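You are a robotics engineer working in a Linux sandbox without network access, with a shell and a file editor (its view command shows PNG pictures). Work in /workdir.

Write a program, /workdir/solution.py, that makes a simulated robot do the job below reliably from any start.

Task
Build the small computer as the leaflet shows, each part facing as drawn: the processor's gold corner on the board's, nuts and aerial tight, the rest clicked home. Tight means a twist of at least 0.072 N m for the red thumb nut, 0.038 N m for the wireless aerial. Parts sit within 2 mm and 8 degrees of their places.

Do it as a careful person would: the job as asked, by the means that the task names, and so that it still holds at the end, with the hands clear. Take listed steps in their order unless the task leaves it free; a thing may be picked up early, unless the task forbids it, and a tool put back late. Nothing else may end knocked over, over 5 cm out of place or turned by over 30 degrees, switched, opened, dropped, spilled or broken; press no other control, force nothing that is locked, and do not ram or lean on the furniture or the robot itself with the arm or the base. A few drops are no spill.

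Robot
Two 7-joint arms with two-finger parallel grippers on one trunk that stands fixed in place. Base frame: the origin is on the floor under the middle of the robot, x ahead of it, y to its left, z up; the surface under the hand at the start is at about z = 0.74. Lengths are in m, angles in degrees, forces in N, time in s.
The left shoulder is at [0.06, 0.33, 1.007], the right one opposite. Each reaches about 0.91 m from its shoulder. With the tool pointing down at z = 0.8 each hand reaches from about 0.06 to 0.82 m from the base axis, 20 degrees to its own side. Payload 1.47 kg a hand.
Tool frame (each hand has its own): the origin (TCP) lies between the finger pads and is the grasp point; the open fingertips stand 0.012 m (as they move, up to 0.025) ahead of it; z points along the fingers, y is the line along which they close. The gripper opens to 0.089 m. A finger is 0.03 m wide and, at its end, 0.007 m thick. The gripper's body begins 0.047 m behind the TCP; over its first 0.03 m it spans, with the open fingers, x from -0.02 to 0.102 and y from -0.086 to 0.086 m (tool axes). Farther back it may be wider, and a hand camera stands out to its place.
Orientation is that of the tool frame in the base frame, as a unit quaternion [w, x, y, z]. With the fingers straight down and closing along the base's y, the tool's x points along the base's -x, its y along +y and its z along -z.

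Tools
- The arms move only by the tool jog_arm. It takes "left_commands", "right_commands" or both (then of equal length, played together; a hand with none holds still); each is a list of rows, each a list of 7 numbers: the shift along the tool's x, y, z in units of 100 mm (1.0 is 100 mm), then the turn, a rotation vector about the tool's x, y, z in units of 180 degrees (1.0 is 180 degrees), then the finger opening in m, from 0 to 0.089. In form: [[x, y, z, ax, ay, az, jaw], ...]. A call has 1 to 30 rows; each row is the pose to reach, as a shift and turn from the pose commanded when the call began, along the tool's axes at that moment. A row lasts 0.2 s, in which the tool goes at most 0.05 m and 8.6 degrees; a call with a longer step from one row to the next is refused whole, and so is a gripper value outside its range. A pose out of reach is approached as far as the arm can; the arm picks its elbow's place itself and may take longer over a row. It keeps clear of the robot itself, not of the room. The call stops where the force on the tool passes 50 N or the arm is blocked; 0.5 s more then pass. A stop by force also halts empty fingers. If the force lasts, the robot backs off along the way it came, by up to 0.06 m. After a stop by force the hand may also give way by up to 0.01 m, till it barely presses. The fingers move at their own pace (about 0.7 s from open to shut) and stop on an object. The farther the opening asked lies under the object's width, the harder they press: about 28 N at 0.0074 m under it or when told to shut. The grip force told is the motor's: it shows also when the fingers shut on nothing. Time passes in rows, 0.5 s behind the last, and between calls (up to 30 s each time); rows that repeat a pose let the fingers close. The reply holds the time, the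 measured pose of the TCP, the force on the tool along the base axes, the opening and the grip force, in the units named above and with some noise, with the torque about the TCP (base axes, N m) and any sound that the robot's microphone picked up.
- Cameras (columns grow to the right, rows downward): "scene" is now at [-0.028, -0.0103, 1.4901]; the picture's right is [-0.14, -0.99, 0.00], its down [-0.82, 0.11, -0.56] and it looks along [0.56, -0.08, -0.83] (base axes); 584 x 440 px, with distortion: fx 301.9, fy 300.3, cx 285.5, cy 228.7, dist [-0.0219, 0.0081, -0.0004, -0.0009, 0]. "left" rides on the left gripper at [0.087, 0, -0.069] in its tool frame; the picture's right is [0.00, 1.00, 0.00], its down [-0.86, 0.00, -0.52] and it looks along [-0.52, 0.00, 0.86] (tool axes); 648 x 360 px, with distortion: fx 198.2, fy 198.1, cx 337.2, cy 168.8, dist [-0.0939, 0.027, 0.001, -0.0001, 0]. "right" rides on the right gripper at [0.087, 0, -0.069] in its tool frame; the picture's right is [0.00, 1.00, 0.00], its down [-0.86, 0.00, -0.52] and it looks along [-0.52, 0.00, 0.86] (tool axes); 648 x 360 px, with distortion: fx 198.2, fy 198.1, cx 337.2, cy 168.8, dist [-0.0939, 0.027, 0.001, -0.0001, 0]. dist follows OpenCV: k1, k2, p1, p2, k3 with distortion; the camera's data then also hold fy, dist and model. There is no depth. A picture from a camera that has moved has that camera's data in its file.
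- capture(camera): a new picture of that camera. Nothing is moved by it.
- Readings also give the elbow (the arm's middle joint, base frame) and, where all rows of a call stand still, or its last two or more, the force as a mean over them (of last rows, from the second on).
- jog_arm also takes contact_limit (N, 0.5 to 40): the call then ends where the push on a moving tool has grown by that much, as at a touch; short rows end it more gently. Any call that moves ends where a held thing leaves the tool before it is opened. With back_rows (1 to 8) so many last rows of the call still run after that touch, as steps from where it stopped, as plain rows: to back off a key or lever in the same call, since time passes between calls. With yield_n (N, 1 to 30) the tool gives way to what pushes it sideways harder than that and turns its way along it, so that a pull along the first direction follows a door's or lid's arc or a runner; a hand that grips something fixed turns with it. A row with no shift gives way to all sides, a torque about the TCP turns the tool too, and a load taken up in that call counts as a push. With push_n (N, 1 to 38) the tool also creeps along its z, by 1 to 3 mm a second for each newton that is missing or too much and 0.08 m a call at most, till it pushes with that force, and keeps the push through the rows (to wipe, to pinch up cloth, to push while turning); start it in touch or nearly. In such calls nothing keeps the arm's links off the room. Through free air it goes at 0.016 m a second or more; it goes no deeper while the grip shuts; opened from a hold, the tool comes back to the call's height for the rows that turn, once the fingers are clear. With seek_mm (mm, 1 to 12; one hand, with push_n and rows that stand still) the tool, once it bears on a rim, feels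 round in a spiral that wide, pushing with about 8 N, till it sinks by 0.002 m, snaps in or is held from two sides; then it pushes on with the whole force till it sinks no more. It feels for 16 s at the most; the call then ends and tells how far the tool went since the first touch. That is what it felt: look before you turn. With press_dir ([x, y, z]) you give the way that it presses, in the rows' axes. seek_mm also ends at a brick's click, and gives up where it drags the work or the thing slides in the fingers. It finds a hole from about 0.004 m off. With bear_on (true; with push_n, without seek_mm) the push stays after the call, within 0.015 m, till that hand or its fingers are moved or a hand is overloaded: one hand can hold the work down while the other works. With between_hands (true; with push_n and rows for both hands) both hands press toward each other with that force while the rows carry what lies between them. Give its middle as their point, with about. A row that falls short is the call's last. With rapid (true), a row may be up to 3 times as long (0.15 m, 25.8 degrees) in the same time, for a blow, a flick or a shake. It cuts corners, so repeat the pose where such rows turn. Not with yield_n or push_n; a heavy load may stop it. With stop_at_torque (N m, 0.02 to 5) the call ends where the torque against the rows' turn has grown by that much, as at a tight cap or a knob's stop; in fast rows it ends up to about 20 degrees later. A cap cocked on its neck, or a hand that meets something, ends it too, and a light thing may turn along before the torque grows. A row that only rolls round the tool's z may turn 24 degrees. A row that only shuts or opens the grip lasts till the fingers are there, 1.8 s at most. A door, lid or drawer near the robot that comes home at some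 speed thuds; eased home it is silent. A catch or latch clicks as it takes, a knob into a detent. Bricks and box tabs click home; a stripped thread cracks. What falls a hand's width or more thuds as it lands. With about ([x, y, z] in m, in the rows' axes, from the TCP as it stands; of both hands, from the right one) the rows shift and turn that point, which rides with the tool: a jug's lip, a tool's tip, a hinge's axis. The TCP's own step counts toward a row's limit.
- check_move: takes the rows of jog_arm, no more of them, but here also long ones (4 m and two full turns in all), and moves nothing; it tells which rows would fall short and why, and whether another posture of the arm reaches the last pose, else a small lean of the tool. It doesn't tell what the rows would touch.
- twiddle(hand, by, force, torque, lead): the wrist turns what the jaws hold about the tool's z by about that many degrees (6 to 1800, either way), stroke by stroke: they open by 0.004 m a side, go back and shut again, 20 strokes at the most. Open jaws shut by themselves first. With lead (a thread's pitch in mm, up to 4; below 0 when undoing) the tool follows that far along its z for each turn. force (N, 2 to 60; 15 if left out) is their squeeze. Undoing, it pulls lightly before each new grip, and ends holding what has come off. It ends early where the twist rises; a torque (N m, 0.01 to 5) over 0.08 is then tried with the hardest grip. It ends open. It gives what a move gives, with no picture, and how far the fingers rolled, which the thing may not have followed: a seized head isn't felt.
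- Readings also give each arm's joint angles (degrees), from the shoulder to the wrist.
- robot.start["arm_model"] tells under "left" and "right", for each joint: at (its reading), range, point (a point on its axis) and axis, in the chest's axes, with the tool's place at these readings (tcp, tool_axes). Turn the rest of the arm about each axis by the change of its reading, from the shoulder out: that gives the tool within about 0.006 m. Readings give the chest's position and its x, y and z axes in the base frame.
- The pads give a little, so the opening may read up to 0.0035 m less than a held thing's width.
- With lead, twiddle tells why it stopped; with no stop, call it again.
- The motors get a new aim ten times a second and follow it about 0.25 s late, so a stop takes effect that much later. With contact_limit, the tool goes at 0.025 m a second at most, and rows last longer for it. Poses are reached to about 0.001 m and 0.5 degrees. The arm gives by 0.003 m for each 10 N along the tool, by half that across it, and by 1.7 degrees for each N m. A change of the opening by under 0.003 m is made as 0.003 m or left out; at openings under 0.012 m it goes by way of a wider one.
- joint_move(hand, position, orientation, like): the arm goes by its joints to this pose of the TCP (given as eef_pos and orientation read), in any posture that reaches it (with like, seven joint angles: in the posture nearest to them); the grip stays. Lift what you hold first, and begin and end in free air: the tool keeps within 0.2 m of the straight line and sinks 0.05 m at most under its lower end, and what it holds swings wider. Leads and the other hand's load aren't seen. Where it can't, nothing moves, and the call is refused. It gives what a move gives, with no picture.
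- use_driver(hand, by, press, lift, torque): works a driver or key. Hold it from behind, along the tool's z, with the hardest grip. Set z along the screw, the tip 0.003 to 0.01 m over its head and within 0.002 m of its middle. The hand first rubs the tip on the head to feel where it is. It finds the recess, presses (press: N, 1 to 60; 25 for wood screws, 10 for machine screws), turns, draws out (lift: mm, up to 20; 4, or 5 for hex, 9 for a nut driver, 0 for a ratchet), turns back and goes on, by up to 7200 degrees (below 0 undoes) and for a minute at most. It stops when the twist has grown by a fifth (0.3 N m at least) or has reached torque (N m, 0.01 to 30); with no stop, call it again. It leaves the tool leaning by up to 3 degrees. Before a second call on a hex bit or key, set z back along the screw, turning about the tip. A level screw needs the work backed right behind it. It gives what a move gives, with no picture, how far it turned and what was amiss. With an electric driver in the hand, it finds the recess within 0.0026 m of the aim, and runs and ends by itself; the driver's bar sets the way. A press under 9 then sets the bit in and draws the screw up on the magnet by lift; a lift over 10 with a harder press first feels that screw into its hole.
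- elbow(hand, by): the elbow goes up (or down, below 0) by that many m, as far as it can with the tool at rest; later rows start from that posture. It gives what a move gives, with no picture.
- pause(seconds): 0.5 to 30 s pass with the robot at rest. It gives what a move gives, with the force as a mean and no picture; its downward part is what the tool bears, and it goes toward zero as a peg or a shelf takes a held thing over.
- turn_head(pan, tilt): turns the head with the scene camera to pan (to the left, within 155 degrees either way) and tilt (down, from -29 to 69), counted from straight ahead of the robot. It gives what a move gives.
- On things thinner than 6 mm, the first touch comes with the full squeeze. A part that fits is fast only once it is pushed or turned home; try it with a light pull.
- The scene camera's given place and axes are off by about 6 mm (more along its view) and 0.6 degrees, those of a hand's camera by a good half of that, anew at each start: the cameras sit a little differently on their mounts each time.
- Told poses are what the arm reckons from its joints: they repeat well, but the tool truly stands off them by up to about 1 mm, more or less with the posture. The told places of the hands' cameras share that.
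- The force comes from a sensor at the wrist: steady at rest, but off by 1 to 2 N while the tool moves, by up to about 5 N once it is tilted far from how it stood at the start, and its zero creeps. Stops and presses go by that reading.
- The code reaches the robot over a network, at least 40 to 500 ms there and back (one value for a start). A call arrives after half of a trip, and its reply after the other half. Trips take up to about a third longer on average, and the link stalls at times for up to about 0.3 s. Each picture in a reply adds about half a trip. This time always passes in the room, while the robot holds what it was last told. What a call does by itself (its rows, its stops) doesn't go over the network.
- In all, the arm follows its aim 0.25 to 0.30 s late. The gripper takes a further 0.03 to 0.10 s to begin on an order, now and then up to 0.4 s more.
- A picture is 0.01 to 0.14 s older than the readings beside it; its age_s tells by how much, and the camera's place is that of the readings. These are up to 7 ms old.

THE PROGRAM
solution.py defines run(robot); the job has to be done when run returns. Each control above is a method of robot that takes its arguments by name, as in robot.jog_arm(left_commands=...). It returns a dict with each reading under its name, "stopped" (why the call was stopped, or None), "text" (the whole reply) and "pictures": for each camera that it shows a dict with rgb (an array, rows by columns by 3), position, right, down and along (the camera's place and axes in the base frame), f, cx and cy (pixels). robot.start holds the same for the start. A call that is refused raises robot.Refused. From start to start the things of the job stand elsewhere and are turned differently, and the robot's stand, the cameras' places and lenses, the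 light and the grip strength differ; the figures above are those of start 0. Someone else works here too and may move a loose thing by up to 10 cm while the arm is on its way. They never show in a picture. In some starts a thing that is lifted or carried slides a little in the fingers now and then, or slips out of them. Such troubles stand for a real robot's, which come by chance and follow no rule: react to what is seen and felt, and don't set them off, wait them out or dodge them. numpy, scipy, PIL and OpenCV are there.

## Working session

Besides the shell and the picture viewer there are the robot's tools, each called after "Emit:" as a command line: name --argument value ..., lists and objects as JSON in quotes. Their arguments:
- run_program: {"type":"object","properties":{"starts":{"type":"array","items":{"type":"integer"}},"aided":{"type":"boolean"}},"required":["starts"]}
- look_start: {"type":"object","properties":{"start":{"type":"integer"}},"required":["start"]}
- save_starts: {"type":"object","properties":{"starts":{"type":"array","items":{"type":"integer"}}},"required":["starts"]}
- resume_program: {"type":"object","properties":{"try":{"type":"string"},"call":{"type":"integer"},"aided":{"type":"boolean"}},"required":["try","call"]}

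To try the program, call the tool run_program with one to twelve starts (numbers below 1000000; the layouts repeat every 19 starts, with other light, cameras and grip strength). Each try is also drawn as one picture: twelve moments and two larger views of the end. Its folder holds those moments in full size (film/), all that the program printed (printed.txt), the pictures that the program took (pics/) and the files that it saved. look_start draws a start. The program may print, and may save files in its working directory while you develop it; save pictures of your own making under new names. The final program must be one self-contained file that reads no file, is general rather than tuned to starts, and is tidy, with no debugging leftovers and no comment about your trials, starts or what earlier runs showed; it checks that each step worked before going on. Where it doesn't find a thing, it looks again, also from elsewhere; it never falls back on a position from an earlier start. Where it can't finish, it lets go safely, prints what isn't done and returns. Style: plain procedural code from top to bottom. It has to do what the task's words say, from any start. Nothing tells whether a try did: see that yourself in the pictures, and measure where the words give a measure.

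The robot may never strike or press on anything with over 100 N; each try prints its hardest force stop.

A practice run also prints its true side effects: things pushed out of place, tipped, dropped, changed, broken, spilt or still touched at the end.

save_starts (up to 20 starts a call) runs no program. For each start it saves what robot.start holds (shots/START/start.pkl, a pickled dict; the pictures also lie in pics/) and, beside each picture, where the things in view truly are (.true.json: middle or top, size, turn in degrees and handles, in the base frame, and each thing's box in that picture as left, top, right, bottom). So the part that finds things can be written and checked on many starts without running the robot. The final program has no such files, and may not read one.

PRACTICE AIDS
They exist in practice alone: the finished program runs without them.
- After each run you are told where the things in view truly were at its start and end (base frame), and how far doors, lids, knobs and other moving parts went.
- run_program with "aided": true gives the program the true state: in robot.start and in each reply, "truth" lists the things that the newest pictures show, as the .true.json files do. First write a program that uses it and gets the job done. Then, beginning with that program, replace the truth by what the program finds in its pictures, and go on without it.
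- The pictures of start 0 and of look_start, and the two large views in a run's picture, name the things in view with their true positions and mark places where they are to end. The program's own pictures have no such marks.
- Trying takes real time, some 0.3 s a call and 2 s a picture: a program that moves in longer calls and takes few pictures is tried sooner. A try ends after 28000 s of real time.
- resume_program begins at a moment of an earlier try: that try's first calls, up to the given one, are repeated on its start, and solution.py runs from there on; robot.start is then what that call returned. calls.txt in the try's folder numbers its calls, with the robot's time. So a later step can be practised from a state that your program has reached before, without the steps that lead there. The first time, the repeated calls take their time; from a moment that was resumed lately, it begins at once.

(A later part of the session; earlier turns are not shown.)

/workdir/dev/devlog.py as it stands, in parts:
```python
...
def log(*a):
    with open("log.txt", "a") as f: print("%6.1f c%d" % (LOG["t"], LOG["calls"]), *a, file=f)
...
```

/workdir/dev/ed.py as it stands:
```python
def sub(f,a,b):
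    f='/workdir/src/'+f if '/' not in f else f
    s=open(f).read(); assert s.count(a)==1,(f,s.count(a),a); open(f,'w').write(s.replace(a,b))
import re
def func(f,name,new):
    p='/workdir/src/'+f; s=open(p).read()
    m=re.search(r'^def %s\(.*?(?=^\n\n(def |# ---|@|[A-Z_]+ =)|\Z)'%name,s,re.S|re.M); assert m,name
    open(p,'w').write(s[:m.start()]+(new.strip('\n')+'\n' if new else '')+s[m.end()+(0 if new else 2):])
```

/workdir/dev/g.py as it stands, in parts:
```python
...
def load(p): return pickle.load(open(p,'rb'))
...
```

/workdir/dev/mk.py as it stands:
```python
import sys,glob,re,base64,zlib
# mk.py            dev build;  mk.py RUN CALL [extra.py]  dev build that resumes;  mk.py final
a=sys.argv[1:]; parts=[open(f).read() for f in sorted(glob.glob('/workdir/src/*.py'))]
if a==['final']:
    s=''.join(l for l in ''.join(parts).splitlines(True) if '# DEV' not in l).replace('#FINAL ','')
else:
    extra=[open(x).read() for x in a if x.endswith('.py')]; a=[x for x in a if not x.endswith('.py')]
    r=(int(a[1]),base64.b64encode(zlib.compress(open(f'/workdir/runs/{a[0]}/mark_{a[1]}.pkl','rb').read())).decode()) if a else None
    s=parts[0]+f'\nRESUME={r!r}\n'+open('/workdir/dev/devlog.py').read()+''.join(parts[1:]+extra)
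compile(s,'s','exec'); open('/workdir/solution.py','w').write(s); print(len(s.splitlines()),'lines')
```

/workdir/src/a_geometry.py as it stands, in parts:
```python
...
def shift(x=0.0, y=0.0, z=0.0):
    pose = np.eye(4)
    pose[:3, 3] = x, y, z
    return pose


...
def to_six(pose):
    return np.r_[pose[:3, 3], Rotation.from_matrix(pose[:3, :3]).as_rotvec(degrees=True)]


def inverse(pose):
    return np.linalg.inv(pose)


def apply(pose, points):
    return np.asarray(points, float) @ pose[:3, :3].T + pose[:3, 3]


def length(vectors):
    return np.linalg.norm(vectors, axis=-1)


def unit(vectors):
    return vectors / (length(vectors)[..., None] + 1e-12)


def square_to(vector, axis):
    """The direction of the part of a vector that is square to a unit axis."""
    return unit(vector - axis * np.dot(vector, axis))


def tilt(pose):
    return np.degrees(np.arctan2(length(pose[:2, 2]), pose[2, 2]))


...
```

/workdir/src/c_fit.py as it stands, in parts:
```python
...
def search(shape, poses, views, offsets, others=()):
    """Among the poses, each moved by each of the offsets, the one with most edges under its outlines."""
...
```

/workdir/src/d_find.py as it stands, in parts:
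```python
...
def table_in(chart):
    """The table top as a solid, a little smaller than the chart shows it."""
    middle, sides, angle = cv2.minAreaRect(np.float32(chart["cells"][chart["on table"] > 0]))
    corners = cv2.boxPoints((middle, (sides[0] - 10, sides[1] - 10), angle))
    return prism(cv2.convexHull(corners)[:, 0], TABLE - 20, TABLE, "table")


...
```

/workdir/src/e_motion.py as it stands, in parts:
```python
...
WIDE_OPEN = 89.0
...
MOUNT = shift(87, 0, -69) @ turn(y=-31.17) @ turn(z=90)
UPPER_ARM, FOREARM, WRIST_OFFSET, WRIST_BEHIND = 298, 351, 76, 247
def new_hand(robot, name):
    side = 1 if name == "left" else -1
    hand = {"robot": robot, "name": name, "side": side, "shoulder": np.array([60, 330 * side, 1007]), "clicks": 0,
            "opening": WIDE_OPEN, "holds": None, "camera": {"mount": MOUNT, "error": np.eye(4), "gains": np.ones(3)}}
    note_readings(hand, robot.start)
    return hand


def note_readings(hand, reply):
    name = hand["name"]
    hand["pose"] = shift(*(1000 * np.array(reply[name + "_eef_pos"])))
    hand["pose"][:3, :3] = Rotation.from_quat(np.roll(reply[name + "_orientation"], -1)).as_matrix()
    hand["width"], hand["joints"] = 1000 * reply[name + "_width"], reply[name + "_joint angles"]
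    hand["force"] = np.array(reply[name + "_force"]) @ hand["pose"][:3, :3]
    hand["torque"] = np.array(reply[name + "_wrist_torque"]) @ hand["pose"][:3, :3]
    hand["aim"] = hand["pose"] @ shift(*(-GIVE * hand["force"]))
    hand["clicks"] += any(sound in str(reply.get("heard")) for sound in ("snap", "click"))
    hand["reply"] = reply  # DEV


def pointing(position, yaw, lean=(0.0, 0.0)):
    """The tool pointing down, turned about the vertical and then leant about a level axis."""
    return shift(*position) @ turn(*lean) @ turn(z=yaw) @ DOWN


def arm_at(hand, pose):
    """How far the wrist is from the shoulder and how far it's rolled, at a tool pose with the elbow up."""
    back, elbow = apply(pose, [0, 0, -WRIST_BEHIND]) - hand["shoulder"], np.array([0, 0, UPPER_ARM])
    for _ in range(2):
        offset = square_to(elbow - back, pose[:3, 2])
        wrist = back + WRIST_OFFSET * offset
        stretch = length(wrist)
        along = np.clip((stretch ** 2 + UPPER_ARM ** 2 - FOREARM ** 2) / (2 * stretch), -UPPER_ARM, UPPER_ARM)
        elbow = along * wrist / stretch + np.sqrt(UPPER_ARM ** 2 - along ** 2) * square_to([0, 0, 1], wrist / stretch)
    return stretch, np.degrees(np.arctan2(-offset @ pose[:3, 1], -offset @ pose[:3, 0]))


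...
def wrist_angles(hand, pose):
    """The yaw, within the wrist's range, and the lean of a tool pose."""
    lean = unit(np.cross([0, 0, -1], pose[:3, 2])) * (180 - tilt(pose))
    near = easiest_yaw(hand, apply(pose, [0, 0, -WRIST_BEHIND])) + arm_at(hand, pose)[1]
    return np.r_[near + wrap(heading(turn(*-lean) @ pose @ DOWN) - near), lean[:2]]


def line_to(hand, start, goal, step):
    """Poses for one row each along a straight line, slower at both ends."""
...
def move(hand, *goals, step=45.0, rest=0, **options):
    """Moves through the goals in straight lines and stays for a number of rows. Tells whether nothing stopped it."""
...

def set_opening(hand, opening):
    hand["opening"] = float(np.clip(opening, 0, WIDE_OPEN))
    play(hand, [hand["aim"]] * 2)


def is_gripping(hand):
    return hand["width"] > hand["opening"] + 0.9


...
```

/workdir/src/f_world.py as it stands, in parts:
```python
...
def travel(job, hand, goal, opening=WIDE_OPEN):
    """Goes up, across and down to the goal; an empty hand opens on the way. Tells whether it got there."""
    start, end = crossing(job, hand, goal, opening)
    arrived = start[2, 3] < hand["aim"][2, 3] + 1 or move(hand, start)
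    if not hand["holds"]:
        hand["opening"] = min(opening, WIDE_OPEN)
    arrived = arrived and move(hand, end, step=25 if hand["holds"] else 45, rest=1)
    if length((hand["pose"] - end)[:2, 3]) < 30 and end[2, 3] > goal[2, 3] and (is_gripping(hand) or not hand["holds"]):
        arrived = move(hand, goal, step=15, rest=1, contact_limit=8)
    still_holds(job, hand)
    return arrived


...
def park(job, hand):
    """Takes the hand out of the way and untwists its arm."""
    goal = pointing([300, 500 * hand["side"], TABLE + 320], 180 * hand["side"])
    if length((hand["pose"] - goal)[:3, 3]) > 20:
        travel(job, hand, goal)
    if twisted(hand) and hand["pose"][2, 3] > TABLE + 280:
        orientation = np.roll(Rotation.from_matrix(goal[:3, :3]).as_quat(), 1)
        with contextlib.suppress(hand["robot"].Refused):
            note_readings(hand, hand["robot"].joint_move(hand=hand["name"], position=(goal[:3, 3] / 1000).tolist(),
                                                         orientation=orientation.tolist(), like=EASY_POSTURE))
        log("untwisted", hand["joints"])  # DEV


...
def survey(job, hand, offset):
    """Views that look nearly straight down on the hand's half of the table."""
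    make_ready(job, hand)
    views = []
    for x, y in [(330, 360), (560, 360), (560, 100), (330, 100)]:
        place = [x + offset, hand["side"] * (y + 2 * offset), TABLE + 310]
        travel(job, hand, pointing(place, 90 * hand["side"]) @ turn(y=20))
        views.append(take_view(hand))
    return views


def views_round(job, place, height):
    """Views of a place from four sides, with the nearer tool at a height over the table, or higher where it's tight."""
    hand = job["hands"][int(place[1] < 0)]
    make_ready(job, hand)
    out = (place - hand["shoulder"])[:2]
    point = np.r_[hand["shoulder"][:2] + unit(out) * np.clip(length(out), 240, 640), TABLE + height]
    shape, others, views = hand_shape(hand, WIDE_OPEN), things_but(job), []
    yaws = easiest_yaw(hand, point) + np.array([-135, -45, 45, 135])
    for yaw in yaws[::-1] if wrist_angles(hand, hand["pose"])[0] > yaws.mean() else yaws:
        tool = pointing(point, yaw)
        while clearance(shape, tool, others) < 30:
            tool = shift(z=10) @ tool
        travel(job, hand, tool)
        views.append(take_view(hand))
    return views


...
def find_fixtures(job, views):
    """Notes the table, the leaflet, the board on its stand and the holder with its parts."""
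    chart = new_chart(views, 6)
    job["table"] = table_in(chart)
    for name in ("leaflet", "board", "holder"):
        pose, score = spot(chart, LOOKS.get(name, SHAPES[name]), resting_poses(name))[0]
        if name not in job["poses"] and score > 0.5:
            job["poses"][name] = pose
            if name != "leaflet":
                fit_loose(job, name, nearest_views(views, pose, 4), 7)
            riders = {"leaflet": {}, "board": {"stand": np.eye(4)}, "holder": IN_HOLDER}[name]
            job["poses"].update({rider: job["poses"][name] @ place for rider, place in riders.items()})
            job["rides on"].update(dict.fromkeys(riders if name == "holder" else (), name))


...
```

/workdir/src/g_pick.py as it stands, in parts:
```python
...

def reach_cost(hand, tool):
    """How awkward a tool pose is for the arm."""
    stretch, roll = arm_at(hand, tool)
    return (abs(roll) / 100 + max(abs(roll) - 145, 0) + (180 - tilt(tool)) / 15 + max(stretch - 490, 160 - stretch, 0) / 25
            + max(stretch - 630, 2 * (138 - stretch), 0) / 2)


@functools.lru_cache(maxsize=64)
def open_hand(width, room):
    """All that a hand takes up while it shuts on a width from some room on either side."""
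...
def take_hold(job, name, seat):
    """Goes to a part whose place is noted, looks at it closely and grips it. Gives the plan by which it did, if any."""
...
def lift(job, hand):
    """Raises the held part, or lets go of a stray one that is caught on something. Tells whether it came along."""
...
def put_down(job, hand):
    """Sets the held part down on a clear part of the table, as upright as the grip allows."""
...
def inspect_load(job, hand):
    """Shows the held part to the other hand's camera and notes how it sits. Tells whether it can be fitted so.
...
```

Emit:
run_program --starts '[6,13]' --aided true

```text
start 6: the program ran to its end; ended at 12 s after 12 calls; force stops 0; side effects: none; picture: runs/027_start6/film.png
truly, at the start (base frame, m): open computer frame middle [0.438, 0.14, 0.757], turned -84.0 degrees; blue mainboard middle [0.482, 0.38, 0.781], turned -90.0 degrees; new processor middle [0.322, -0.055, 0.756], turned -90.0 degrees; black spacer middle [0.357, 0.313, 0.747], turned -129.0 degrees; black spacer middle [0.294, 0.196, 0.747], turned 42.0 degrees; black spacer middle [0.6, 0.331, 0.747], turned 2.0 degrees; black spacer middle [0.259, 0.285, 0.747], turned -65.0 degrees; red thumb nut middle [0.6, 0.192, 0.746], turned -35.0 degrees; red thumb nut middle [0.642, 0.408, 0.746], turned 19.0 degrees; red thumb nut middle [0.289, 0.481, 0.746], turned -79.0 degrees; red thumb nut middle [0.299, 0.358, 0.746], turned -33.0 degrees; short memory module middle [0.413, -0.085, 0.761], turned -90.0 degrees; short memory module middle [0.459, -0.085, 0.761], turned -90.0 degrees; finned heat sink middle [0.292, -0.353, 0.757], turned 87.0 degrees; small cooling fan middle [0.382, -0.317, 0.747], turned 14.0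 degrees; yellow power module middle [0.525, -0.065, 0.764], turned -90.0 degrees
truly, at the end (base frame, m): open computer frame middle [0.438, 0.14, 0.757], turned -84.0 degrees; blue mainboard middle [0.482, 0.38, 0.781], turned -90.0 degrees; new processor middle [0.322, -0.055, 0.756], turned -90.0 degrees; black spacer middle [0.357, 0.313, 0.747], turned -129.0 degrees; black spacer middle [0.294, 0.196, 0.747], turned 42.0 degrees; black spacer middle [0.6, 0.331, 0.747], turned 2.0 degrees; black spacer middle [0.259, 0.285, 0.747], turned -65.0 degrees; red thumb nut middle [0.6, 0.192, 0.746], turned -35.0 degrees; red thumb nut middle [0.642, 0.408, 0.746], turned 19.0 degrees; red thumb nut middle [0.289, 0.481, 0.746], turned -79.0 degrees; red thumb nut middle [0.299, 0.358, 0.746], turned -33.0 degrees; short memory module middle [0.413, -0.085, 0.761], turned -90.0 degrees; short memory module middle [0.459, -0.085, 0.761], turned -90.0 degrees; finned heat sink middle [0.292, -0.353, 0.757], turned 87.0 degrees; small cooling fan middle [0.382, -0.317, 0.747], turned 14.0 degrees; yellow power module middle [0.525, -0.065, 0.764], turned -90.0 degrees

start 13: the program ran to its end; ended at 14 s after 12 calls; force stops 0; side effects: none; picture: runs/027_start13/film.png
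truly, at the start (base frame, m): open computer frame middle [0.504, 0.023, 0.757], turned 28.0 degrees; blue mainboard middle [0.532, 0.28, 0.781], turned -90.0 degrees; new processor middle [0.372, -0.155, 0.756], turned -90.0 degrees; black spacer middle [0.311, 0.305, 0.747], turned 50.0 degrees; black spacer middle [0.313, 0.144, 0.747], turned -157.0 degrees; black spacer middle [0.399, 0.286, 0.747], turned -44.0 degrees; black spacer middle [0.318, 0.216, 0.747], turned 152.0 degrees; red thumb nut middle [0.322, 0.253, 0.746], turned -103.0 degrees; red thumb nut middle [0.384, 0.344, 0.746], turned 178.0 degrees; red thumb nut middle [0.361, 0.248, 0.746], turned 60.0 degrees; red thumb nut middle [0.414, 0.2, 0.746], turned -14.0 degrees; short memory module middle [0.463, -0.185, 0.761], turned -90.0 degrees; short memory module middle [0.509, -0.185, 0.761], turned -90.0 degrees; finned heat sink middle [0.361, -0.275, 0.757], turned -41.0 degrees; small cooling fan middle [0.512, -0.423, 0.747], turned 50.0 degrees; yellow power module middle [0.575, -0.165, 0.764], turned -90.0 degrees
truly, at the end (base frame, m): open computer frame middle [0.504, 0.023, 0.757], turned 28.0 degrees; blue mainboard middle [0.532, 0.28, 0.781], turned -90.0 degrees; new processor middle [0.372, -0.155, 0.756], turned -90.0 degrees; black spacer middle [0.311, 0.305, 0.747], turned 50.0 degrees; black spacer middle [0.313, 0.144, 0.747], turned -157.0 degrees; black spacer middle [0.399, 0.286, 0.747], turned -44.0 degrees; black spacer middle [0.318, 0.216, 0.747], turned 152.0 degrees; red thumb nut middle [0.322, 0.253, 0.746], turned -103.0 degrees; red thumb nut middle [0.384, 0.344, 0.746], turned 178.0 degrees; red thumb nut middle [0.361, 0.248, 0.746], turned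 60.0 degrees; red thumb nut middle [0.414, 0.2, 0.746], turned -14.0 degrees; short memory module middle [0.463, -0.185, 0.761], turned -90.0 degrees; short memory module middle [0.509, -0.185, 0.761], turned -90.0 degrees; finned heat sink middle [0.361, -0.275, 0.757], turned -41.0 degrees; small cooling fan middle [0.512, -0.423, 0.747], turned 50.0 degrees; yellow power module middle [0.575, -0.165, 0.764], turned -90.0 degrees
```

```bash
cd /workdir && python3 - <<'E'
import pickle,numpy as np,cv2
for s in (6,13):
    o=pickle.load(open(f'runs/027_start{s}/round.pkl','rb'))
    im=np.vstack([np.hstack([p['rgb'] for p in o[2::-1]]),np.hstack([p['rgb'] for p in o[:2:-1]])])
    cv2.imwrite(f'pics/r{s}.png',im[...,::-1])
E
```

```text
(no output)
```

View /workdir/pics/r6.png

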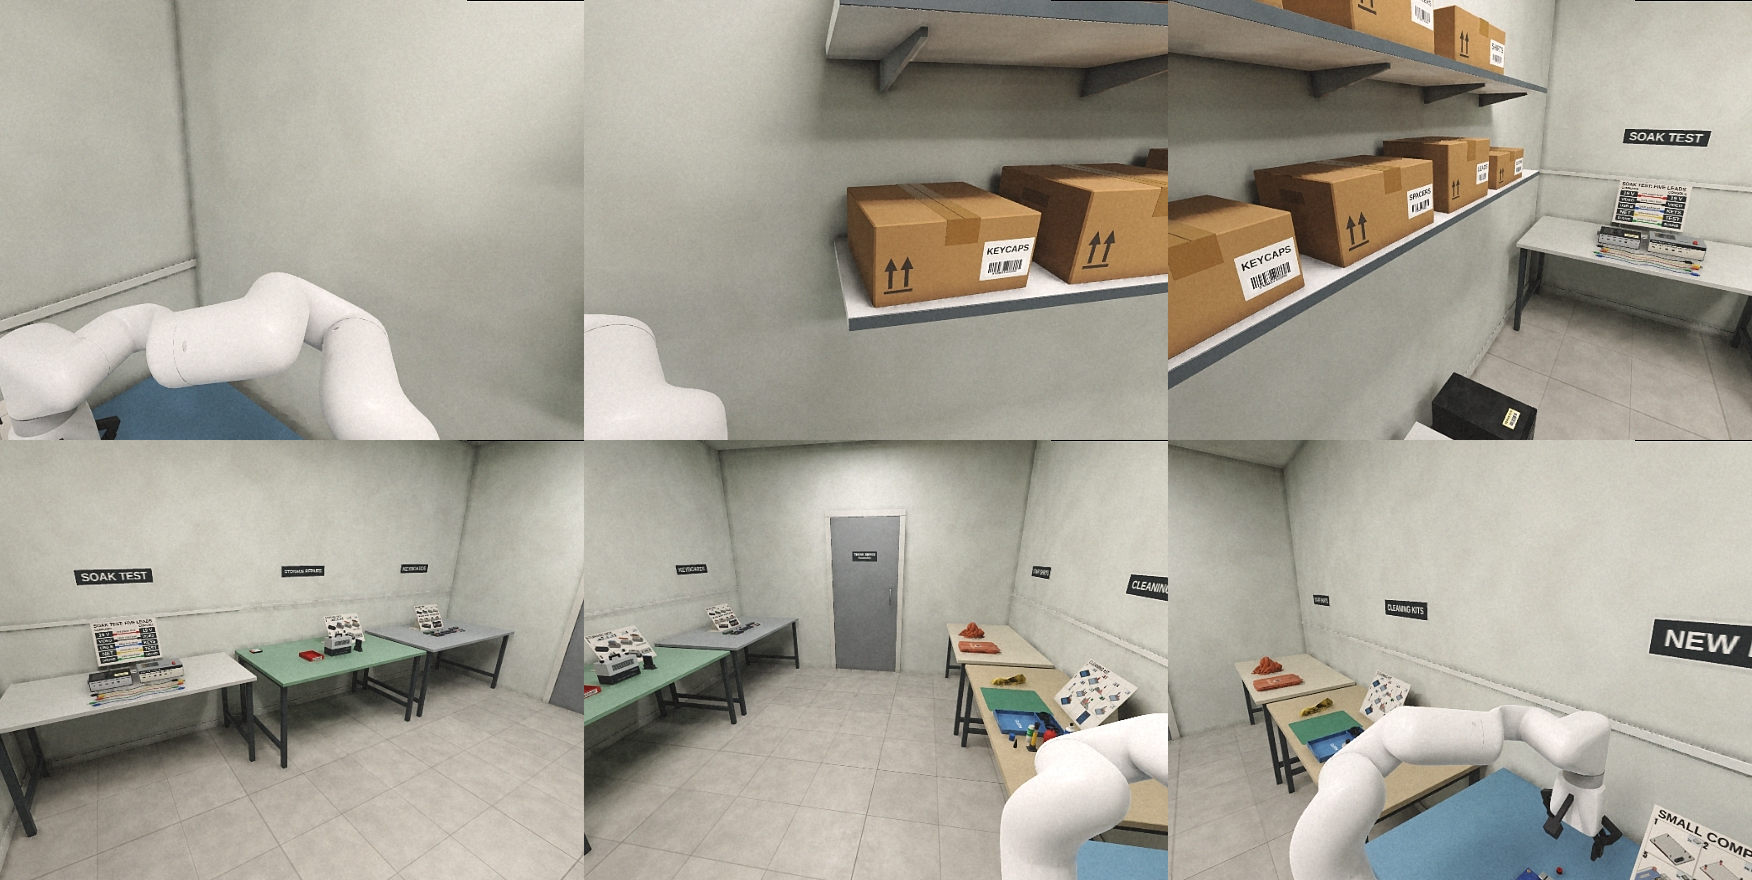

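View /workdir/pics/r13.png

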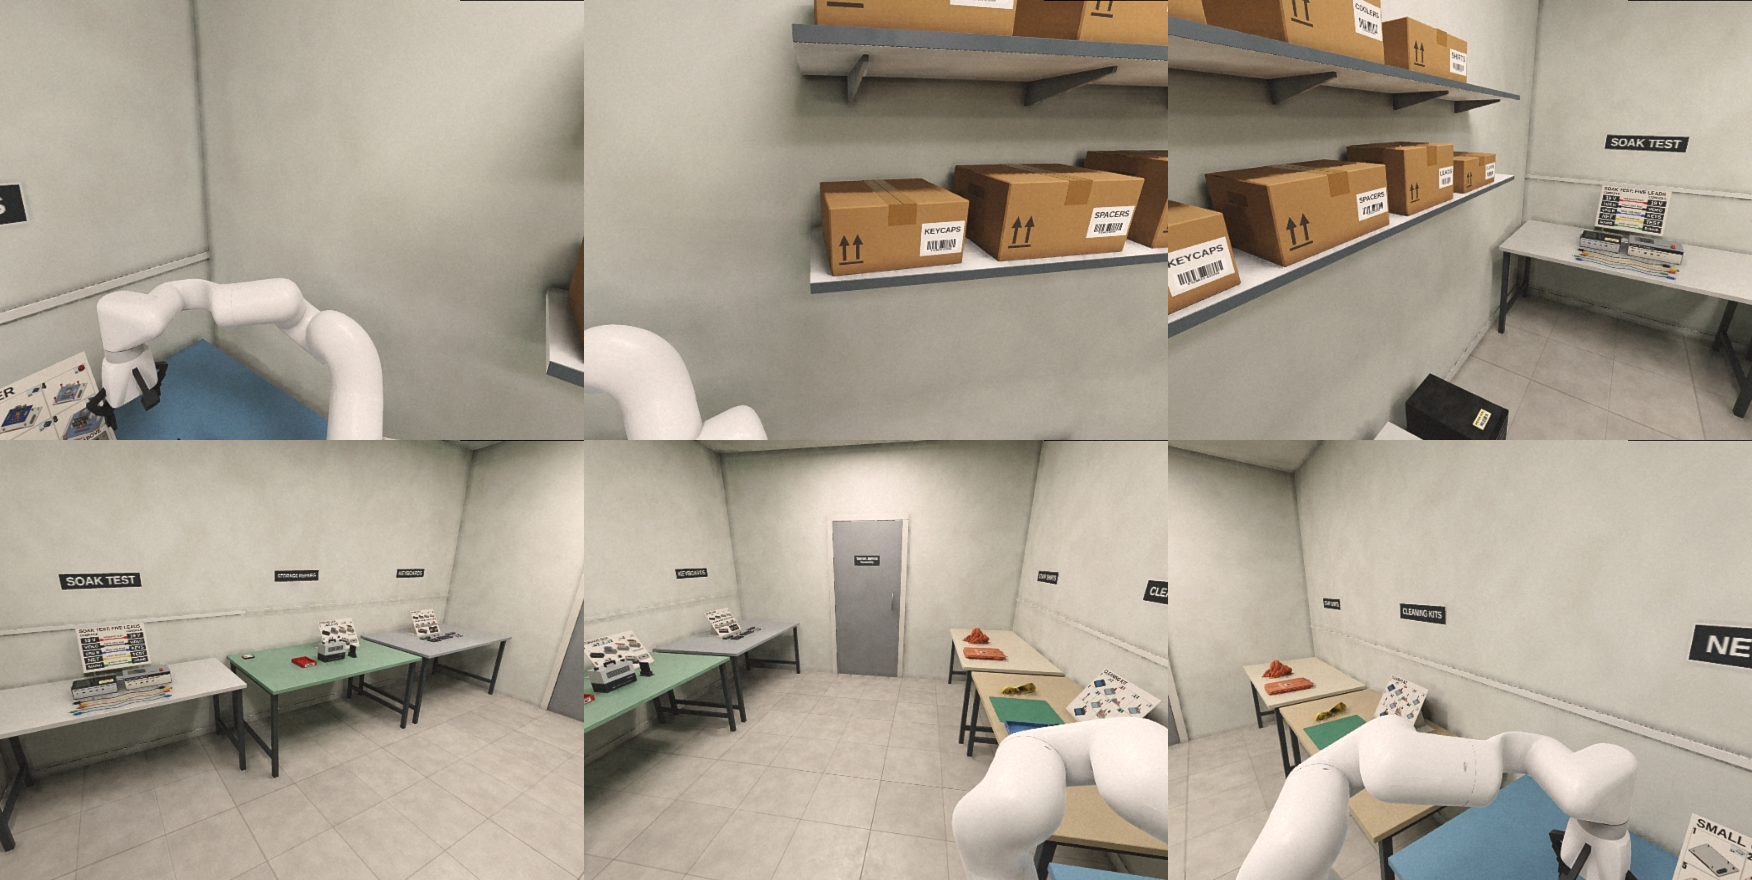

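```bash
cd /workdir && cat > dev/room.py <<'E'
import pickle,numpy as np,cv2
np.set_printoptions(suppress=True,precision=3,linewidth=200)
def ray(s,k,u,v):
    p=pickle.load(open(f'/workdir/runs/027_start{s}/round.pkl','rb'))[k]
    x,y=cv2.undistortPoints(np.array([[[u,v]]],float),np.array([[p['f'],0,p['cx']],[0,p['fy'],p['cy']],[0,0,1]]),np.array(p['dist']))[0,0]
    d=x*np.array(p['right'])+y*np.array(p['down'])+p['along']
    return np.array(p['position'])-{6:[.482,.38,0],13:[.532,.28,0]}[s],d/np.linalg.norm(d)
def tri(*rs):
    A=sum(np.eye(3)-np.outer(d,d) for o,d in rs); b=sum((np.eye(3)-np.outer(d,d))@o for o,d in rs); return np.linalg.solve(A,b)
print('rel. board: shelf corner top',tri(ray(6,1,265,319),ray(13,1,227,283)),'bottom',tri(ray(6,1,265,330),ray(13,1,227,293)))
print('upper shelf',tri(ray(6,1,244,10),ray(13,1,209,38)))
print('wall end',tri(ray(6,1,251,241),ray(13,0,547,291)), tri(ray(6,1,242,54),ray(13,1,217,75)))
E
python3 dev/room.py; python3 - <<'E'
import pickle
d=pickle.load(open('/workdir/shots/0/start.pkl','rb'))
m=d['arm_model']['right']
print(m if len(str(m))<2500 else str(m)[:2500])
E
```

```text
rel. board: shelf corner top [-0.633 -0.801  1.305] bottom [-0.632 -0.801  1.287]
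upper shelf [-0.628 -0.893  1.662]
wall end [-0.597 -0.361  1.597] [-0.631 -0.984  1.628]
{'at': [84.39, -25.25, -49.64, 116.18, -19.24, 81.26, -139.35], 'range': [[-175.0, 175.0], [-116.0, 118.0], [-175.0, 175.0], [-3.0, 181.0], [-175.0, 175.0], [-95.0, 178.0], [-175.0, 175.0]], 'point': [[0.06, -0.33, 0.0], [0.06, -0.33, 0.0], [0.0478, -0.4544, 0.265], [0.0906, -0.4277, 0.2795], [0.3726, -0.2194, 0.3001], [0.3726, -0.2194, 0.3001], [0.4304, -0.1699, 0.2032]], 'axis': [[0.0, 0.0, 1.0], [-0.9952, 0.0978, 0.0], [-0.0417, -0.4245, 0.9045], [-0.5771, 0.7492, 0.325], [0.7504, 0.6435, -0.1511], [-0.6511, 0.759, -0.0007], [0.0011, 0.0, -1.0]], 'slides': [False, False, False, False, False, False, False], 'tcp': [0.4305, -0.17, 0.0534], 'tool_axes': [[-1.0, 0.0005, -0.0011], [0.0005, 1.0, 0.0], [0.0011, 0.0, -1.0]]}
```

```bash
cd /workdir && cat > dev/elb.py <<'E'
import sys,glob,re,json,numpy as np,cv2
np.set_printoptions(suppress=True,precision=0,linewidth=200)
def rows(runs,hand='right'):
    out=[]
    for r in runs:
      for f in sorted(glob.glob(f'/workdir/runs/{r}*/texts.txt')):
        last=None
        for b in re.split(r'^(?=c\d+ )',open(f).read(),flags=re.M):
            g=lambda k: re.search('^'+hand+'_'+k+r': (.*)',b,re.M)
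            if not g('elbow'): continue
            p,q,j,e=(np.array(json.loads(g(k)[1])) for k in ('eef_pos','orientation','joint angles','elbow'))
            if last is not None and abs(j-last).max()<1: continue
            last=j; out.append((f.split('/')[3],b.split()[0],b.split()[1],1000*p,q,j,1000*e))
    return out
if __name__=='__main__':
    R=rows(sys.argv[1:]); E=np.array([r[6] for r in R]); P=np.array([r[3] for r in R])
    im=np.full((700,1200,3),255,np.uint8)
    for r,e,p in zip(R,E,P):
        c=(0,0,255) if np.linalg.norm(p[:2]-[300,-500])<70 and p[2]>1000 else (0,160,0) if p[2]>1020 else (255,0,255) if p[2]>900 else (255,0,0)
        cv2.circle(im,(int(-e[1]*1.5-100),int(450-e[0]*1.5)),2,c,-1)
    for x in (-100,0,100,200): cv2.line(im,(0,int(450-x*1.5)),(1200,int(450-x*1.5)),(180,)*3); cv2.putText(im,'x=%d'%x,(5,int(446-x*1.5)),0,.5,(0,0,0))
    for y in (-200,-300,-400,-500,-600,-650): cv2.line(im,(int(-y*1.5-100),0),(int(-y*1.5-100),700),(180,)*3); cv2.putText(im,'y=%d'%y,(int(-y*1.5-98),15),0,.5,(0,0,0))
    cv2.imwrite('/workdir/pics/a.png',im[:,:1000]); print(len(R),'min x',E[:,0].min(),'min y',E[:,1].min())
E
python3 dev/elb.py 024 025 026
```

```text
4684 min x -148.0 min y -611.0
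```

View /workdir/pics/a.png

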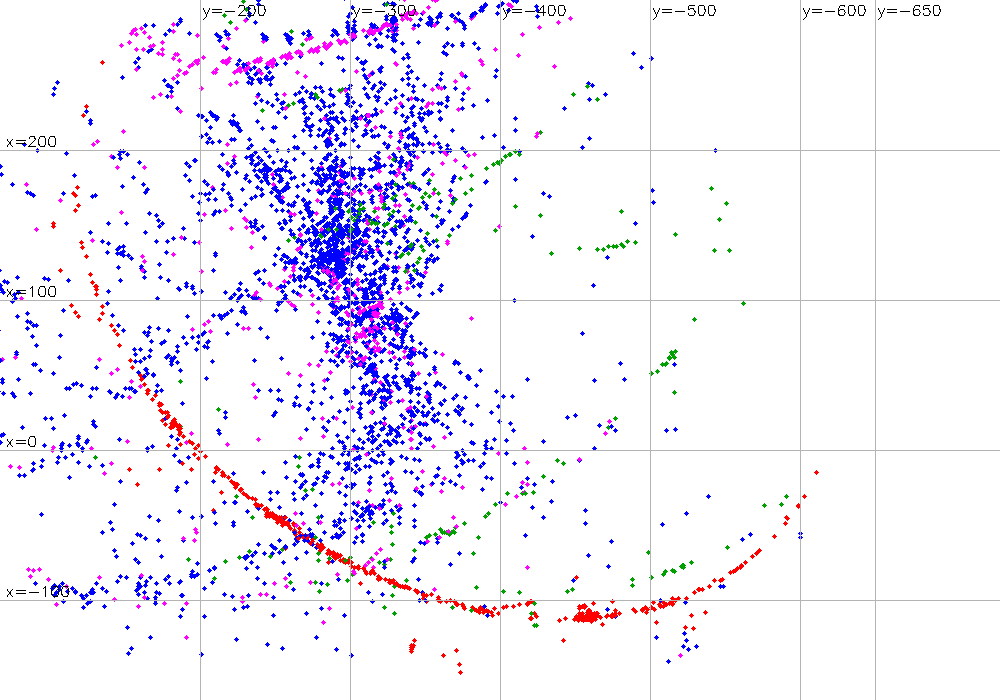

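```bash
cd /workdir/dev && cat > e2.py <<'E'
from elb import *
from scipy.spatial.transform import Rotation
exec(''.join(open(f).read() for f in sorted(glob.glob('/workdir/src/[abe]*.py'))))
hand={'side':-1,'shoulder':np.array([60,-330,1007])}
def pose(r):
    P=shift(*r[3]); P[:3,:3]=Rotation.from_quat(np.roll(r[4],-1)).as_matrix(); return P
def swivel(r):
    P=pose(r); e=r[6]-hand['shoulder']; back=apply(P,[0,0,-WRIST_BEHIND])-hand['shoulder']
    w=unit(back+WRIST_OFFSET*square_to(e-back,P[:3,2])); up=square_to([0,0,1],w)
    return np.degrees(np.arctan2(e@np.cross(w,up),e@up))
if __name__=='__main__':
  R=rows(['026_start2'])
  for r in R[:28]: print(r[1],r[2][:4],r[3],wrist_angles(hand,pose(r)),r[5],r[6],'sw %.0f'%swivel(r))
  R=rows(['024','025','026']); print()
  k=0
  for r in R:
    if r[3][2]<1000 and (r[6][1]<-480 or r[6][0]<-40 and r[6][1]<-340):
        k+=1
        if k%3==0: print(r[0],r[1],r[3],wrist_angles(hand,pose(r)),r[5],r[6],'sw %.0f'%swivel(r))
E
python3 e2.py
```

```text
c1 jog_ [ 314. -466. 1056.] [-161.    0.   -0.] [ 16. -46. -30. 134. -21.  88. -23.] [-104. -404. 1244.] sw 36
c2 jog_ [ 300. -500. 1060.] [-180.    0.   -0.] [  9. -44. -30. 133. -20.  88. -12.] [-106. -383. 1249.] sw 35
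c14 jog_ [ 330. -360. 1050.] [-90.  20.   0.] [ 43. -58. -42. 136. -15.  87. -75.] [ -81. -510. 1197.] sw 59
c16 jog_ [ 560. -360. 1050.] [-90.  20.  -0.] [ 99. -30. -94.  97. -10.  79. -84.] [ 134. -469. 1260.] sw 36
c18 jog_ [ 560. -100. 1050.] [-90.  20.  -0.] [ 132.  -26. -101.   97.   -9.   68.  -59.] [ 192. -398. 1265.] sw 31
c20 jog_ [ 329. -100. 1050.] [-90.  20.  -0.] [ 79. -45. -37. 138. -13.  65. -38.] [  57. -510. 1244.] sw 38
c22 jog_ [460. -30. 872.] [-23.   0.   0.] [ 158.  -26. -116.  117.  -29.   55.  -99.] [ 216. -343. 1260.] sw 25
c24 jog_ [460. -30. 901.] [-83.  25.   3.] [ 136.  -18. -103.  128.    8.   38.  -73.] [ 170. -367. 1281.] sw 19
c26 jog_ [460. -30. 852.] [-143.   -0.   -0.] [ 164.  -24. -124.  118.  -26.   50.   19.] [ 212. -327. 1263.] sw 21
c28 jog_ [460. -30. 902.] [-203.  -10.  -23.] [ 159.  -14. -111.  124.  -48.   52.  101.] [ 161. -317. 1287.] sw 14
c30 jog_ [460. -30. 827.] [-263.   -0.   -0.] [ 162.  -31. -120.  119.  -36.   50.  145.] [ 239. -342. 1244.] sw 27
c32 jog_ [ 301. -500. 1060.] [-180.    0.    0.] [ 61. -79. -42. 127. -48. 118.  24.] [ -46. -592. 1101.] sw 98
c33 join [ 264. -492. 1102.] [-179.   -2.   -4.] [ 45. -72. -33. 128. -39. 113.  14.] [-108. -537. 1139.] sw 89
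c45 jog_ [ 300. -500. 1060.] [-180.   -0.   -0.] [ 48. -69. -43. 129. -42. 108.  15.] [ -86. -548. 1148.] sw 81
c46 join [ 300. -500. 1060.] [-180.   -0.    0.] [-36. -36.   0. 134.   0.  83. -35.] [ -46. -253. 1274.] sw -0
c201 jog_ [460. -26. 939.] [-278.   -0.   -0.] [-72. -36.  95. 110.  39.  71. 108.] [  54. -145. 1240.] sw -40
c203 jog_ [460. -26. 940.] [-188.    0.    0.] [-79. -20. 109. 112.  21.  63.  29.] [  86. -206. 1276.] sw -21
c205 jog_ [459. -26. 939.] [-98.  -0.  -0.] [-91. -12. 125. 112.  12.  61. -54.] [ 105. -238. 1286.] sw -11
c207 jog_ [460. -26. 940.] [-8. -0. -0.] [ -98.  -11.  133.  112.    9.   60. -142.] [ 111. -246. 1288.] sw -9
c209 jog_ [ 310. -469. 1052.] [-169.    0.   -0.] [-151.   53.  143.  134.  -28.   92.   -8.] [-108. -459. 1216.] sw 51
c210 jog_ [ 300. -500. 1061.] [-180.    0.    0.] [-152.   54.  141.  131.  -31.   95.    0.] [-112. -461. 1211.] sw 55
c211 join [ 300. -500. 1060.] [-180.    0.    0.] [-36. -36.   0. 134.   0.  83. -36.] [ -46. -252. 1274.] sw -1
c316 jog_ [458. -25. 939.] [-278.   -0.   -0.] [-71. -38.  94. 110.  40.  72. 107.] [  51. -141. 1237.] sw -42
c318 jog_ [459. -25. 940.] [-187.   -0.    0.] [-78. -21. 108. 111.  22.  64.  29.] [  84. -203. 1275.] sw -22
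c320 jog_ [458. -26. 940.] [-98.  -0.  -0.] [-90. -13. 124. 112.  12.  61. -54.] [ 103. -236. 1286.] sw -12
c322 jog_ [458. -25. 940.] [-7.  0. -0.] [ -97.  -11.  132.  113.    9.   60. -142.] [ 110. -247. 1288.] sw -9
c324 jog_ [ 310. -470. 1053.] [-169.    0.   -0.] [-151.   53.  143.  134.  -29.   92.   -7.] [-107. -460. 1216.] sw 51
c325 jog_ [ 299. -500. 1060.] [-180.    0.    0.] [-153.   53.  141.  131.  -30.   94.   -1.] [-112. -454. 1216.] sw 53

024_start7 c280 [ 360. -509.  869.] [-76.   0.   0.] [ 52. -64. -73. 144. -61.  78. -88.] [ -60. -562. 1149.] sw 66
025_start13 c307 [ 359. -276.  859.] [-131.    4.   -4.] [ 62. -44. -57. 160. -44.  52.  -8.] [  13. -511. 1239.] sw 38
025_start13 c332 [ 511. -422.  798.] [-130.    1.   -0.] [ 105.  -33. -115.  128.  -42.   46.  -31.] [ 151. -490. 1241.] sw 30
025_start16 c278 [ 348. -362.  806.] [-169.    5.  -24.] [ 34. -41. -76. 174. -89.  19.  32.] [ -61. -474. 1238.] sw 39
025_start16 c284 [ 348. -361.  806.] [-170.    4.  -25.] [ 32. -36. -73. 174. -88.  15.  33.] [ -49. -457. 1253.] sw 34
025_start16 c298 [ 360. -511.  834.] [-76.   0.   0.] [ 53. -64. -80. 146. -66.  74. -86.] [ -56. -567. 1145.] sw 65
025_start16 c451 [ 308. -304.  915.] [-90.  46.  -0.] [  19.  -40.  -47.  160.   17.   66. -116.] [ -78. -418. 1255.] sw 31
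026_start10 c357 [ 448. -125.  835.] [-17.  -0.   0.] [-52.  62.  91. 128. -67.  74. -90.] [ 261. -501. 1145.] sw 64
026_start10 c775 [ 565. -189.  885.] [-29.   0.   0.] [-50.  60.  88. 107. -61.  80. -97.] [ 264. -489. 1154.] sw 64
026_start3 c371 [ 260. -366.  808.] [-159.    0.    0.] [ 33. -63. -61. 176. -59.  65.   8.] [-125. -504. 1162.] sw 53
026_start3 c375 [ 296. -373.  869.] [-55.   0.  -0.] [ 57. -86. -62. 162. -62.  94. -83.] [ -58. -600. 1052.] sw 84
026_start3 c379 [ 296. -373.  869.] [-145.   -0.    0.] [ 46. -68. -56. 164. -52.  78.  -2.] [ -91. -547. 1144.] sw 61
026_start3 c384 [ 297. -373.  882.] [-325.    0.    0.] [ 13. -46. -25. 166. -21.  59. 152.] [-110. -392. 1243.] sw 21
026_start3 c389 [ 260. -361.  849.] [-156.    0.   -0.] [ 37. -74. -53. 173. -52.  78.   7.] [-133. -526. 1120.] sw 61
026_start3 c394 [ 259. -360.  807.] [-156.    0.    0.] [ 36. -67. -64. 176. -62.  69.   8.] [-122. -523. 1141.] sw 59
026_start3 c407 [ 295. -279.  869.] [-33.  -0.  -0.] [   8.  -42.    4.  169.    4.   53. -138.] [ -95. -348. 1260.] sw -3
026_start8 c819 [ 282. -185.  885.] [-102.   -0.    0.] [ 23. -37.  11. 163.   8.  54. -52.] [ -69. -373. 1272.] sw -8
026_start9 c443 [ 279. -197.  854.] [-90.   0.   0.] [ 13. -36.  21. 167.  16.  48. -71.] [ -74. -342. 1273.] sw -13
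026_start9 c462 [ 252. -187.  852.] [-9.  0. -0.] [  37.  -40.    0.  171.   -0.   48. -135.] [ -57. -417. 1266.] sw -0
026_start9 c982 [ 323. -193.  940.] [-108.    0.    0.] [ 20. -34.   6. 152.   4.  62. -49.] [ -54. -366. 1280.] sw -4
026_start9 c1905 [ 326. -194.  940.] [-198.    0.   -0.] [ 22. -34.   4. 152.   3.  62.  43.] [ -51. -371. 1280.] sw -3
```

```bash
cd /workdir && python3 - <<'E'
import pickle,glob,numpy as np,cv2
np.set_printoptions(suppress=True,precision=0,linewidth=200)
for r in sorted(glob.glob('runs/026_*')):
    j,_=pickle.load(open(sorted(glob.glob(r+'/mark_4?.pkl'))[0],'rb')); c=j['table']['corners']; b=j['poses']['stand'][:3,3]
    print(r,c.min(0)[:2],c.max(0)[:2],'rel',(c.min(0)-b)[:2],(c.max(0)-b)[:2],'leaflet',(j['poses']['leaflet'][:3,3]-b)[:2])
exec(open('dev/room.py').read().split("print('rel")[0])
# wall corner at rail height, table corner
print('rail corner',tri(ray(6,2,196,262),ray(13,2,209,253)))
for s,u,v in((6,153,376),(13,203,340)):
    o,d=ray(s,2,u,v); print('table corner',o+d*(0.74-o[2])/d[2])
for s,k,u,v in((6,0,1480-1168,365),(6,0,1510-1168,327),(13,0,1465-1168,365),(13,0,1495-1168,327)):
    o,d=ray(s,k,u,v); print('floor line',o+d*(0.0-o[2])/d[2])
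E
```

```text
runs/026_start10 [ 291. -655.] [833. 655.] rel [-242. -885.] [300. 425.] leaflet [ 173. -362.]
runs/026_start2 [ 291. -655.] [833. 655.] rel [-241. -886.] [301. 424.] leaflet [ 198. -279.]
runs/026_start3 [ 189. -655.] [833. 655.] rel [-244. -885.] [400. 425.] leaflet [ 195. -188.]
runs/026_start6 [ 237. -613.] [833. 655.] rel [-245. -993.] [351. 275.] leaflet [ 158. -344.]
runs/026_start8 [ 189. -613.] [833. 655.] rel [-243. -993.] [401. 275.] leaflet [ 208. -254.]
runs/026_start9 [ 189. -655.] [833. 655.] rel [-243. -885.] [401. 425.] leaflet [ 166. -242.]
rail corner [ 0.501 -1.106  1.105]
table corner [ 0.455 -0.857  0.74 ]
table corner [ 0.441 -1.002  0.74 ]
floor line [-2.124 -1.066  0.   ]
floor line [-2.597 -1.031  0.   ]
floor line [-2.125 -1.05   0.   ]
floor line [-2.592 -1.029  0.   ]
```

```bash
cd /workdir && python3 - <<'E'
import sys; sys.path.insert(0,'dev')
from ed import *
sub('e_motion.py','''    hand = {"robot": robot, "name": name, "side": side, "shoulder": np.array([60, 330 * side, 1007]), "clicks": 0,
            "opening": WIDE_OPEN, "holds": None, "camera": {"mount": MOUNT, "error": np.eye(4), "gains": np.ones(3)}}''',
'''    hand = {"robot": robot, "name": name, "side": side, "shoulder": np.array([60, 330 * side, 1007]),
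            "table end": 600, "clicks": 0, "opening": WIDE_OPEN, "holds": None,
            "camera": {"mount": MOUNT, "error": np.eye(4), "gains": np.ones(3)}}''')
sub('e_motion.py','''    hand["width"], hand["joints"] = 1000 * reply[name + "_width"], reply[name + "_joint angles"]
''','''    hand["width"], hand["joints"] = 1000 * reply[name + "_width"], reply[name + "_joint angles"]
    hand["elbow"] = 1000 * np.array(reply[name + "_elbow"]) - hand["shoulder"]
''')
sub('e_motion.py','''    """How far the wrist is from the shoulder and how far it's rolled, at a tool pose with the elbow up."""''',
'''    """At a tool pose with the elbow up: the wrist's distance from the shoulder, its roll, and how far ahead the elbow is."""''')
sub('e_motion.py','-offset @ pose[:3, 0]))\n','-offset @ pose[:3, 0])), elbow[0]\n')
sub('e_motion.py','''def set_opening(hand, opening):''','''def keep_elbow_up(hand):
    """Raises an elbow that has swung aside, for a wall with shelves stands close beside the robot."""
    x, y = unit((apply(hand["pose"], [0, 0, -WRIST_BEHIND]) - hand["shoulder"])[:2])
    if not -100 < hand["side"] * hand["elbow"] @ [-y, x, 0] < 40:
        before = hand["pose"], hand["elbow"], hand["joints"]  # DEV
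        with contextlib.suppress(hand["robot"].Refused):
            note_readings(hand, hand["robot"].elbow(hand=hand["name"], by=0.3))
        log("  elbow", hand["name"][0], to_six(inverse(before[0]) @ hand["pose"]), before[1] @ [-y, x, 0] // 1, hand["elbow"] @ [-y, x, 0] // 1, before[2], hand["joints"], hand["reply"]["stopped"])  # DEV


def cruise(hand, goal, step):
    """Moves a long way through free air in short legs, minding the elbow. Tells whether nothing stopped it."""
    line = line_to(hand, hand["aim"], goal, 15)
    for leg in np.array_split(line, 1 + len(line) // 14):
        if not move(hand, leg[-1], step=step):
            return False
        keep_elbow_up(hand)
    return True


def set_opening(hand, opening):''')
sub('f_world.py','''    arrived = arrived and move(hand, end, step=25 if hand["holds"] else 45, rest=1)
    if length((hand["pose"] - end)[:2, 3]) < 30 and end[2, 3] > goal[2, 3] and (is_gripping(hand) or not hand["holds"]):''',
'''    arrived = arrived and cruise(hand, end, 25 if hand["holds"] else 45)
    if length((hand["pose"] - end)[:2, 3]) < 30 and (is_gripping(hand) or not hand["holds"]):''')
sub('f_world.py','pointing([300, 500 * hand["side"], TABLE + 320]','pointing([400, 480 * hand["side"], TABLE + 290]')
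sub('f_world.py','hand["pose"][2, 3] > TABLE + 280','length((hand["pose"] - goal)[:3, 3]) < 40')
sub('f_world.py','[(330, 360), (560, 360)','[(380, 360), (560, 360)')
sub('f_world.py','''np.clip(length(out), 240, 640), TABLE + height]
''','''np.clip(length(out), 270, 640), TABLE + height]
    point[1] = np.clip(point[1], 110 - hand["table end"], hand["table end"] - 110)
''')
sub('f_world.py','''    job["table"] = table_in(chart)
''','''    job["table"] = table_in(chart)
    for hand in job["hands"]:
        hand["table end"] = max(hand["side"] * job["table"]["corners"][:, 1])
''')
func('g_pick.py','reach_cost','''
def reach_cost(hand, tool):
    """How awkward a tool pose is for the arm, which should keep before its shoulder and within the table's ends."""
    stretch, roll, elbow = arm_at(hand, tool)
    wrist, camera = hand["side"] * apply(tool, [(0, 0, -WRIST_BEHIND), (110, 0, -90)])[:, 1] - hand["table end"]
    return (abs(roll) / 100 + max(abs(roll) - 145, 0) + (180 - tilt(tool)) / 15
            + max(stretch - 490, 160 - stretch, 0) / 25 + max(stretch - 630, 2 * (138 - stretch), 0) / 2
            + max(-elbow - 100, 0) / 20 + max(wrist + 60, camera, 0) / 2)
''')
E
grep -n "arm_at" src/*.py; cat > dev/x6.py <<'E'

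def do_step(job, kind, seat, entry):
    for p in [(290,-353),(600,-560),(450,-20),(260,-500)]:
        views_round(job, np.r_[p,TABLE], 110); park(job, job["hands"][1])
    for name in ("heat sink","fan"):
        seat=next(s for k,s,_ in STEPS if k==name); plan=take_hold(job,name,seat)
        if plan and lift(job,plan["hand"]): inspect_load(job,plan["hand"]); put_down(job,plan["hand"])
    return False
E
python3 dev/mk.py dev/x6.py
```

```text
src/e_motion.py:40:def arm_at(hand, pose):
src/e_motion.py:61:    near = easiest_yaw(hand, apply(pose, [0, 0, -WRIST_BEHIND])) + arm_at(hand, pose)[1]
src/g_pick.py:64:    stretch, roll, elbow = arm_at(hand, tool)
src/h_job.py:35:            return tight + reach_cost(hand, tool) + abs(arm_at(hand, tool @ turn(z=100))[1]) / 20
2030 lines
```

Emit:
run_program --starts '[6]' --aided true

```text
start 6: the program ran to its end; ended at 408 s after 246 calls; force stops 0; side effects: none; picture: runs/028_start6/film.png
truly, at the start (base frame, m): open computer frame middle [0.438, 0.14, 0.757], turned -84.0 degrees; blue mainboard middle [0.482, 0.38, 0.781], turned -90.0 degrees; new processor middle [0.322, -0.055, 0.756], turned -90.0 degrees; black spacer middle [0.357, 0.313, 0.747], turned -129.0 degrees; black spacer middle [0.294, 0.196, 0.747], turned 42.0 degrees; black spacer middle [0.6, 0.331, 0.747], turned 2.0 degrees; black spacer middle [0.259, 0.285, 0.747], turned -65.0 degrees; red thumb nut middle [0.6, 0.192, 0.746], turned -35.0 degrees; red thumb nut middle [0.642, 0.408, 0.746], turned 19.0 degrees; red thumb nut middle [0.289, 0.481, 0.746], turned -79.0 degrees; red thumb nut middle [0.299, 0.358, 0.746], turned -33.0 degrees; short memory module middle [0.413, -0.085, 0.761], turned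 -90.0 degrees; short memory module middle [0.459, -0.085, 0.761], turned -90.0 degrees; finned heat sink middle [0.292, -0.353, 0.757], turned 87.0 degrees; small cooling fan middle [0.382, -0.317, 0.747], turned 14.0 degrees; yellow power module middle [0.525, -0.065, 0.764], turned -90.0 degrees
truly, at the end (base frame, m): open computer frame middle [0.438, 0.14, 0.757], turned -84.0 degrees; blue mainboard middle [0.482, 0.38, 0.781], turned -90.0 degrees; new processor middle [0.322, -0.055, 0.756], turned -90.0 degrees; black spacer middle [0.357, 0.313, 0.747], turned -129.0 degrees; black spacer middle [0.294, 0.196, 0.747], turned 42.0 degrees; black spacer middle [0.6, 0.331, 0.747], turned 2.0 degrees; black spacer middle [0.259, 0.285, 0.747], turned -65.0 degrees; red thumb nut middle [0.6, 0.192, 0.746], turned -35.0 degrees; red thumb nut middle [0.642, 0.408, 0.746], turned 19.0 degrees; red thumb nut middle [0.289, 0.481, 0.746], turned -79.0 degrees; red thumb nut middle [0.299, 0.358, 0.746], turned -33.0 degrees; short memory module middle [0.413, -0.085, 0.761], turned -90.0 degrees; short memory module middle [0.459, -0.085, 0.761], turned -90.0 degrees; finned heat sink middle [0.51, -0.36, 0.757], turned 90.0 degrees; small cooling fan middle [0.36, -0.33, 0.747], turned 0.0 degrees; yellow power module middle [0.525, -0.065, 0.764], turned -90.0 degrees
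Not done: spacer, spacer, spacer, spacer, board, nut, nut, nut, nut, processor, heat sink, fan, memory, memory, graphics card, power module, aerial, drive
```

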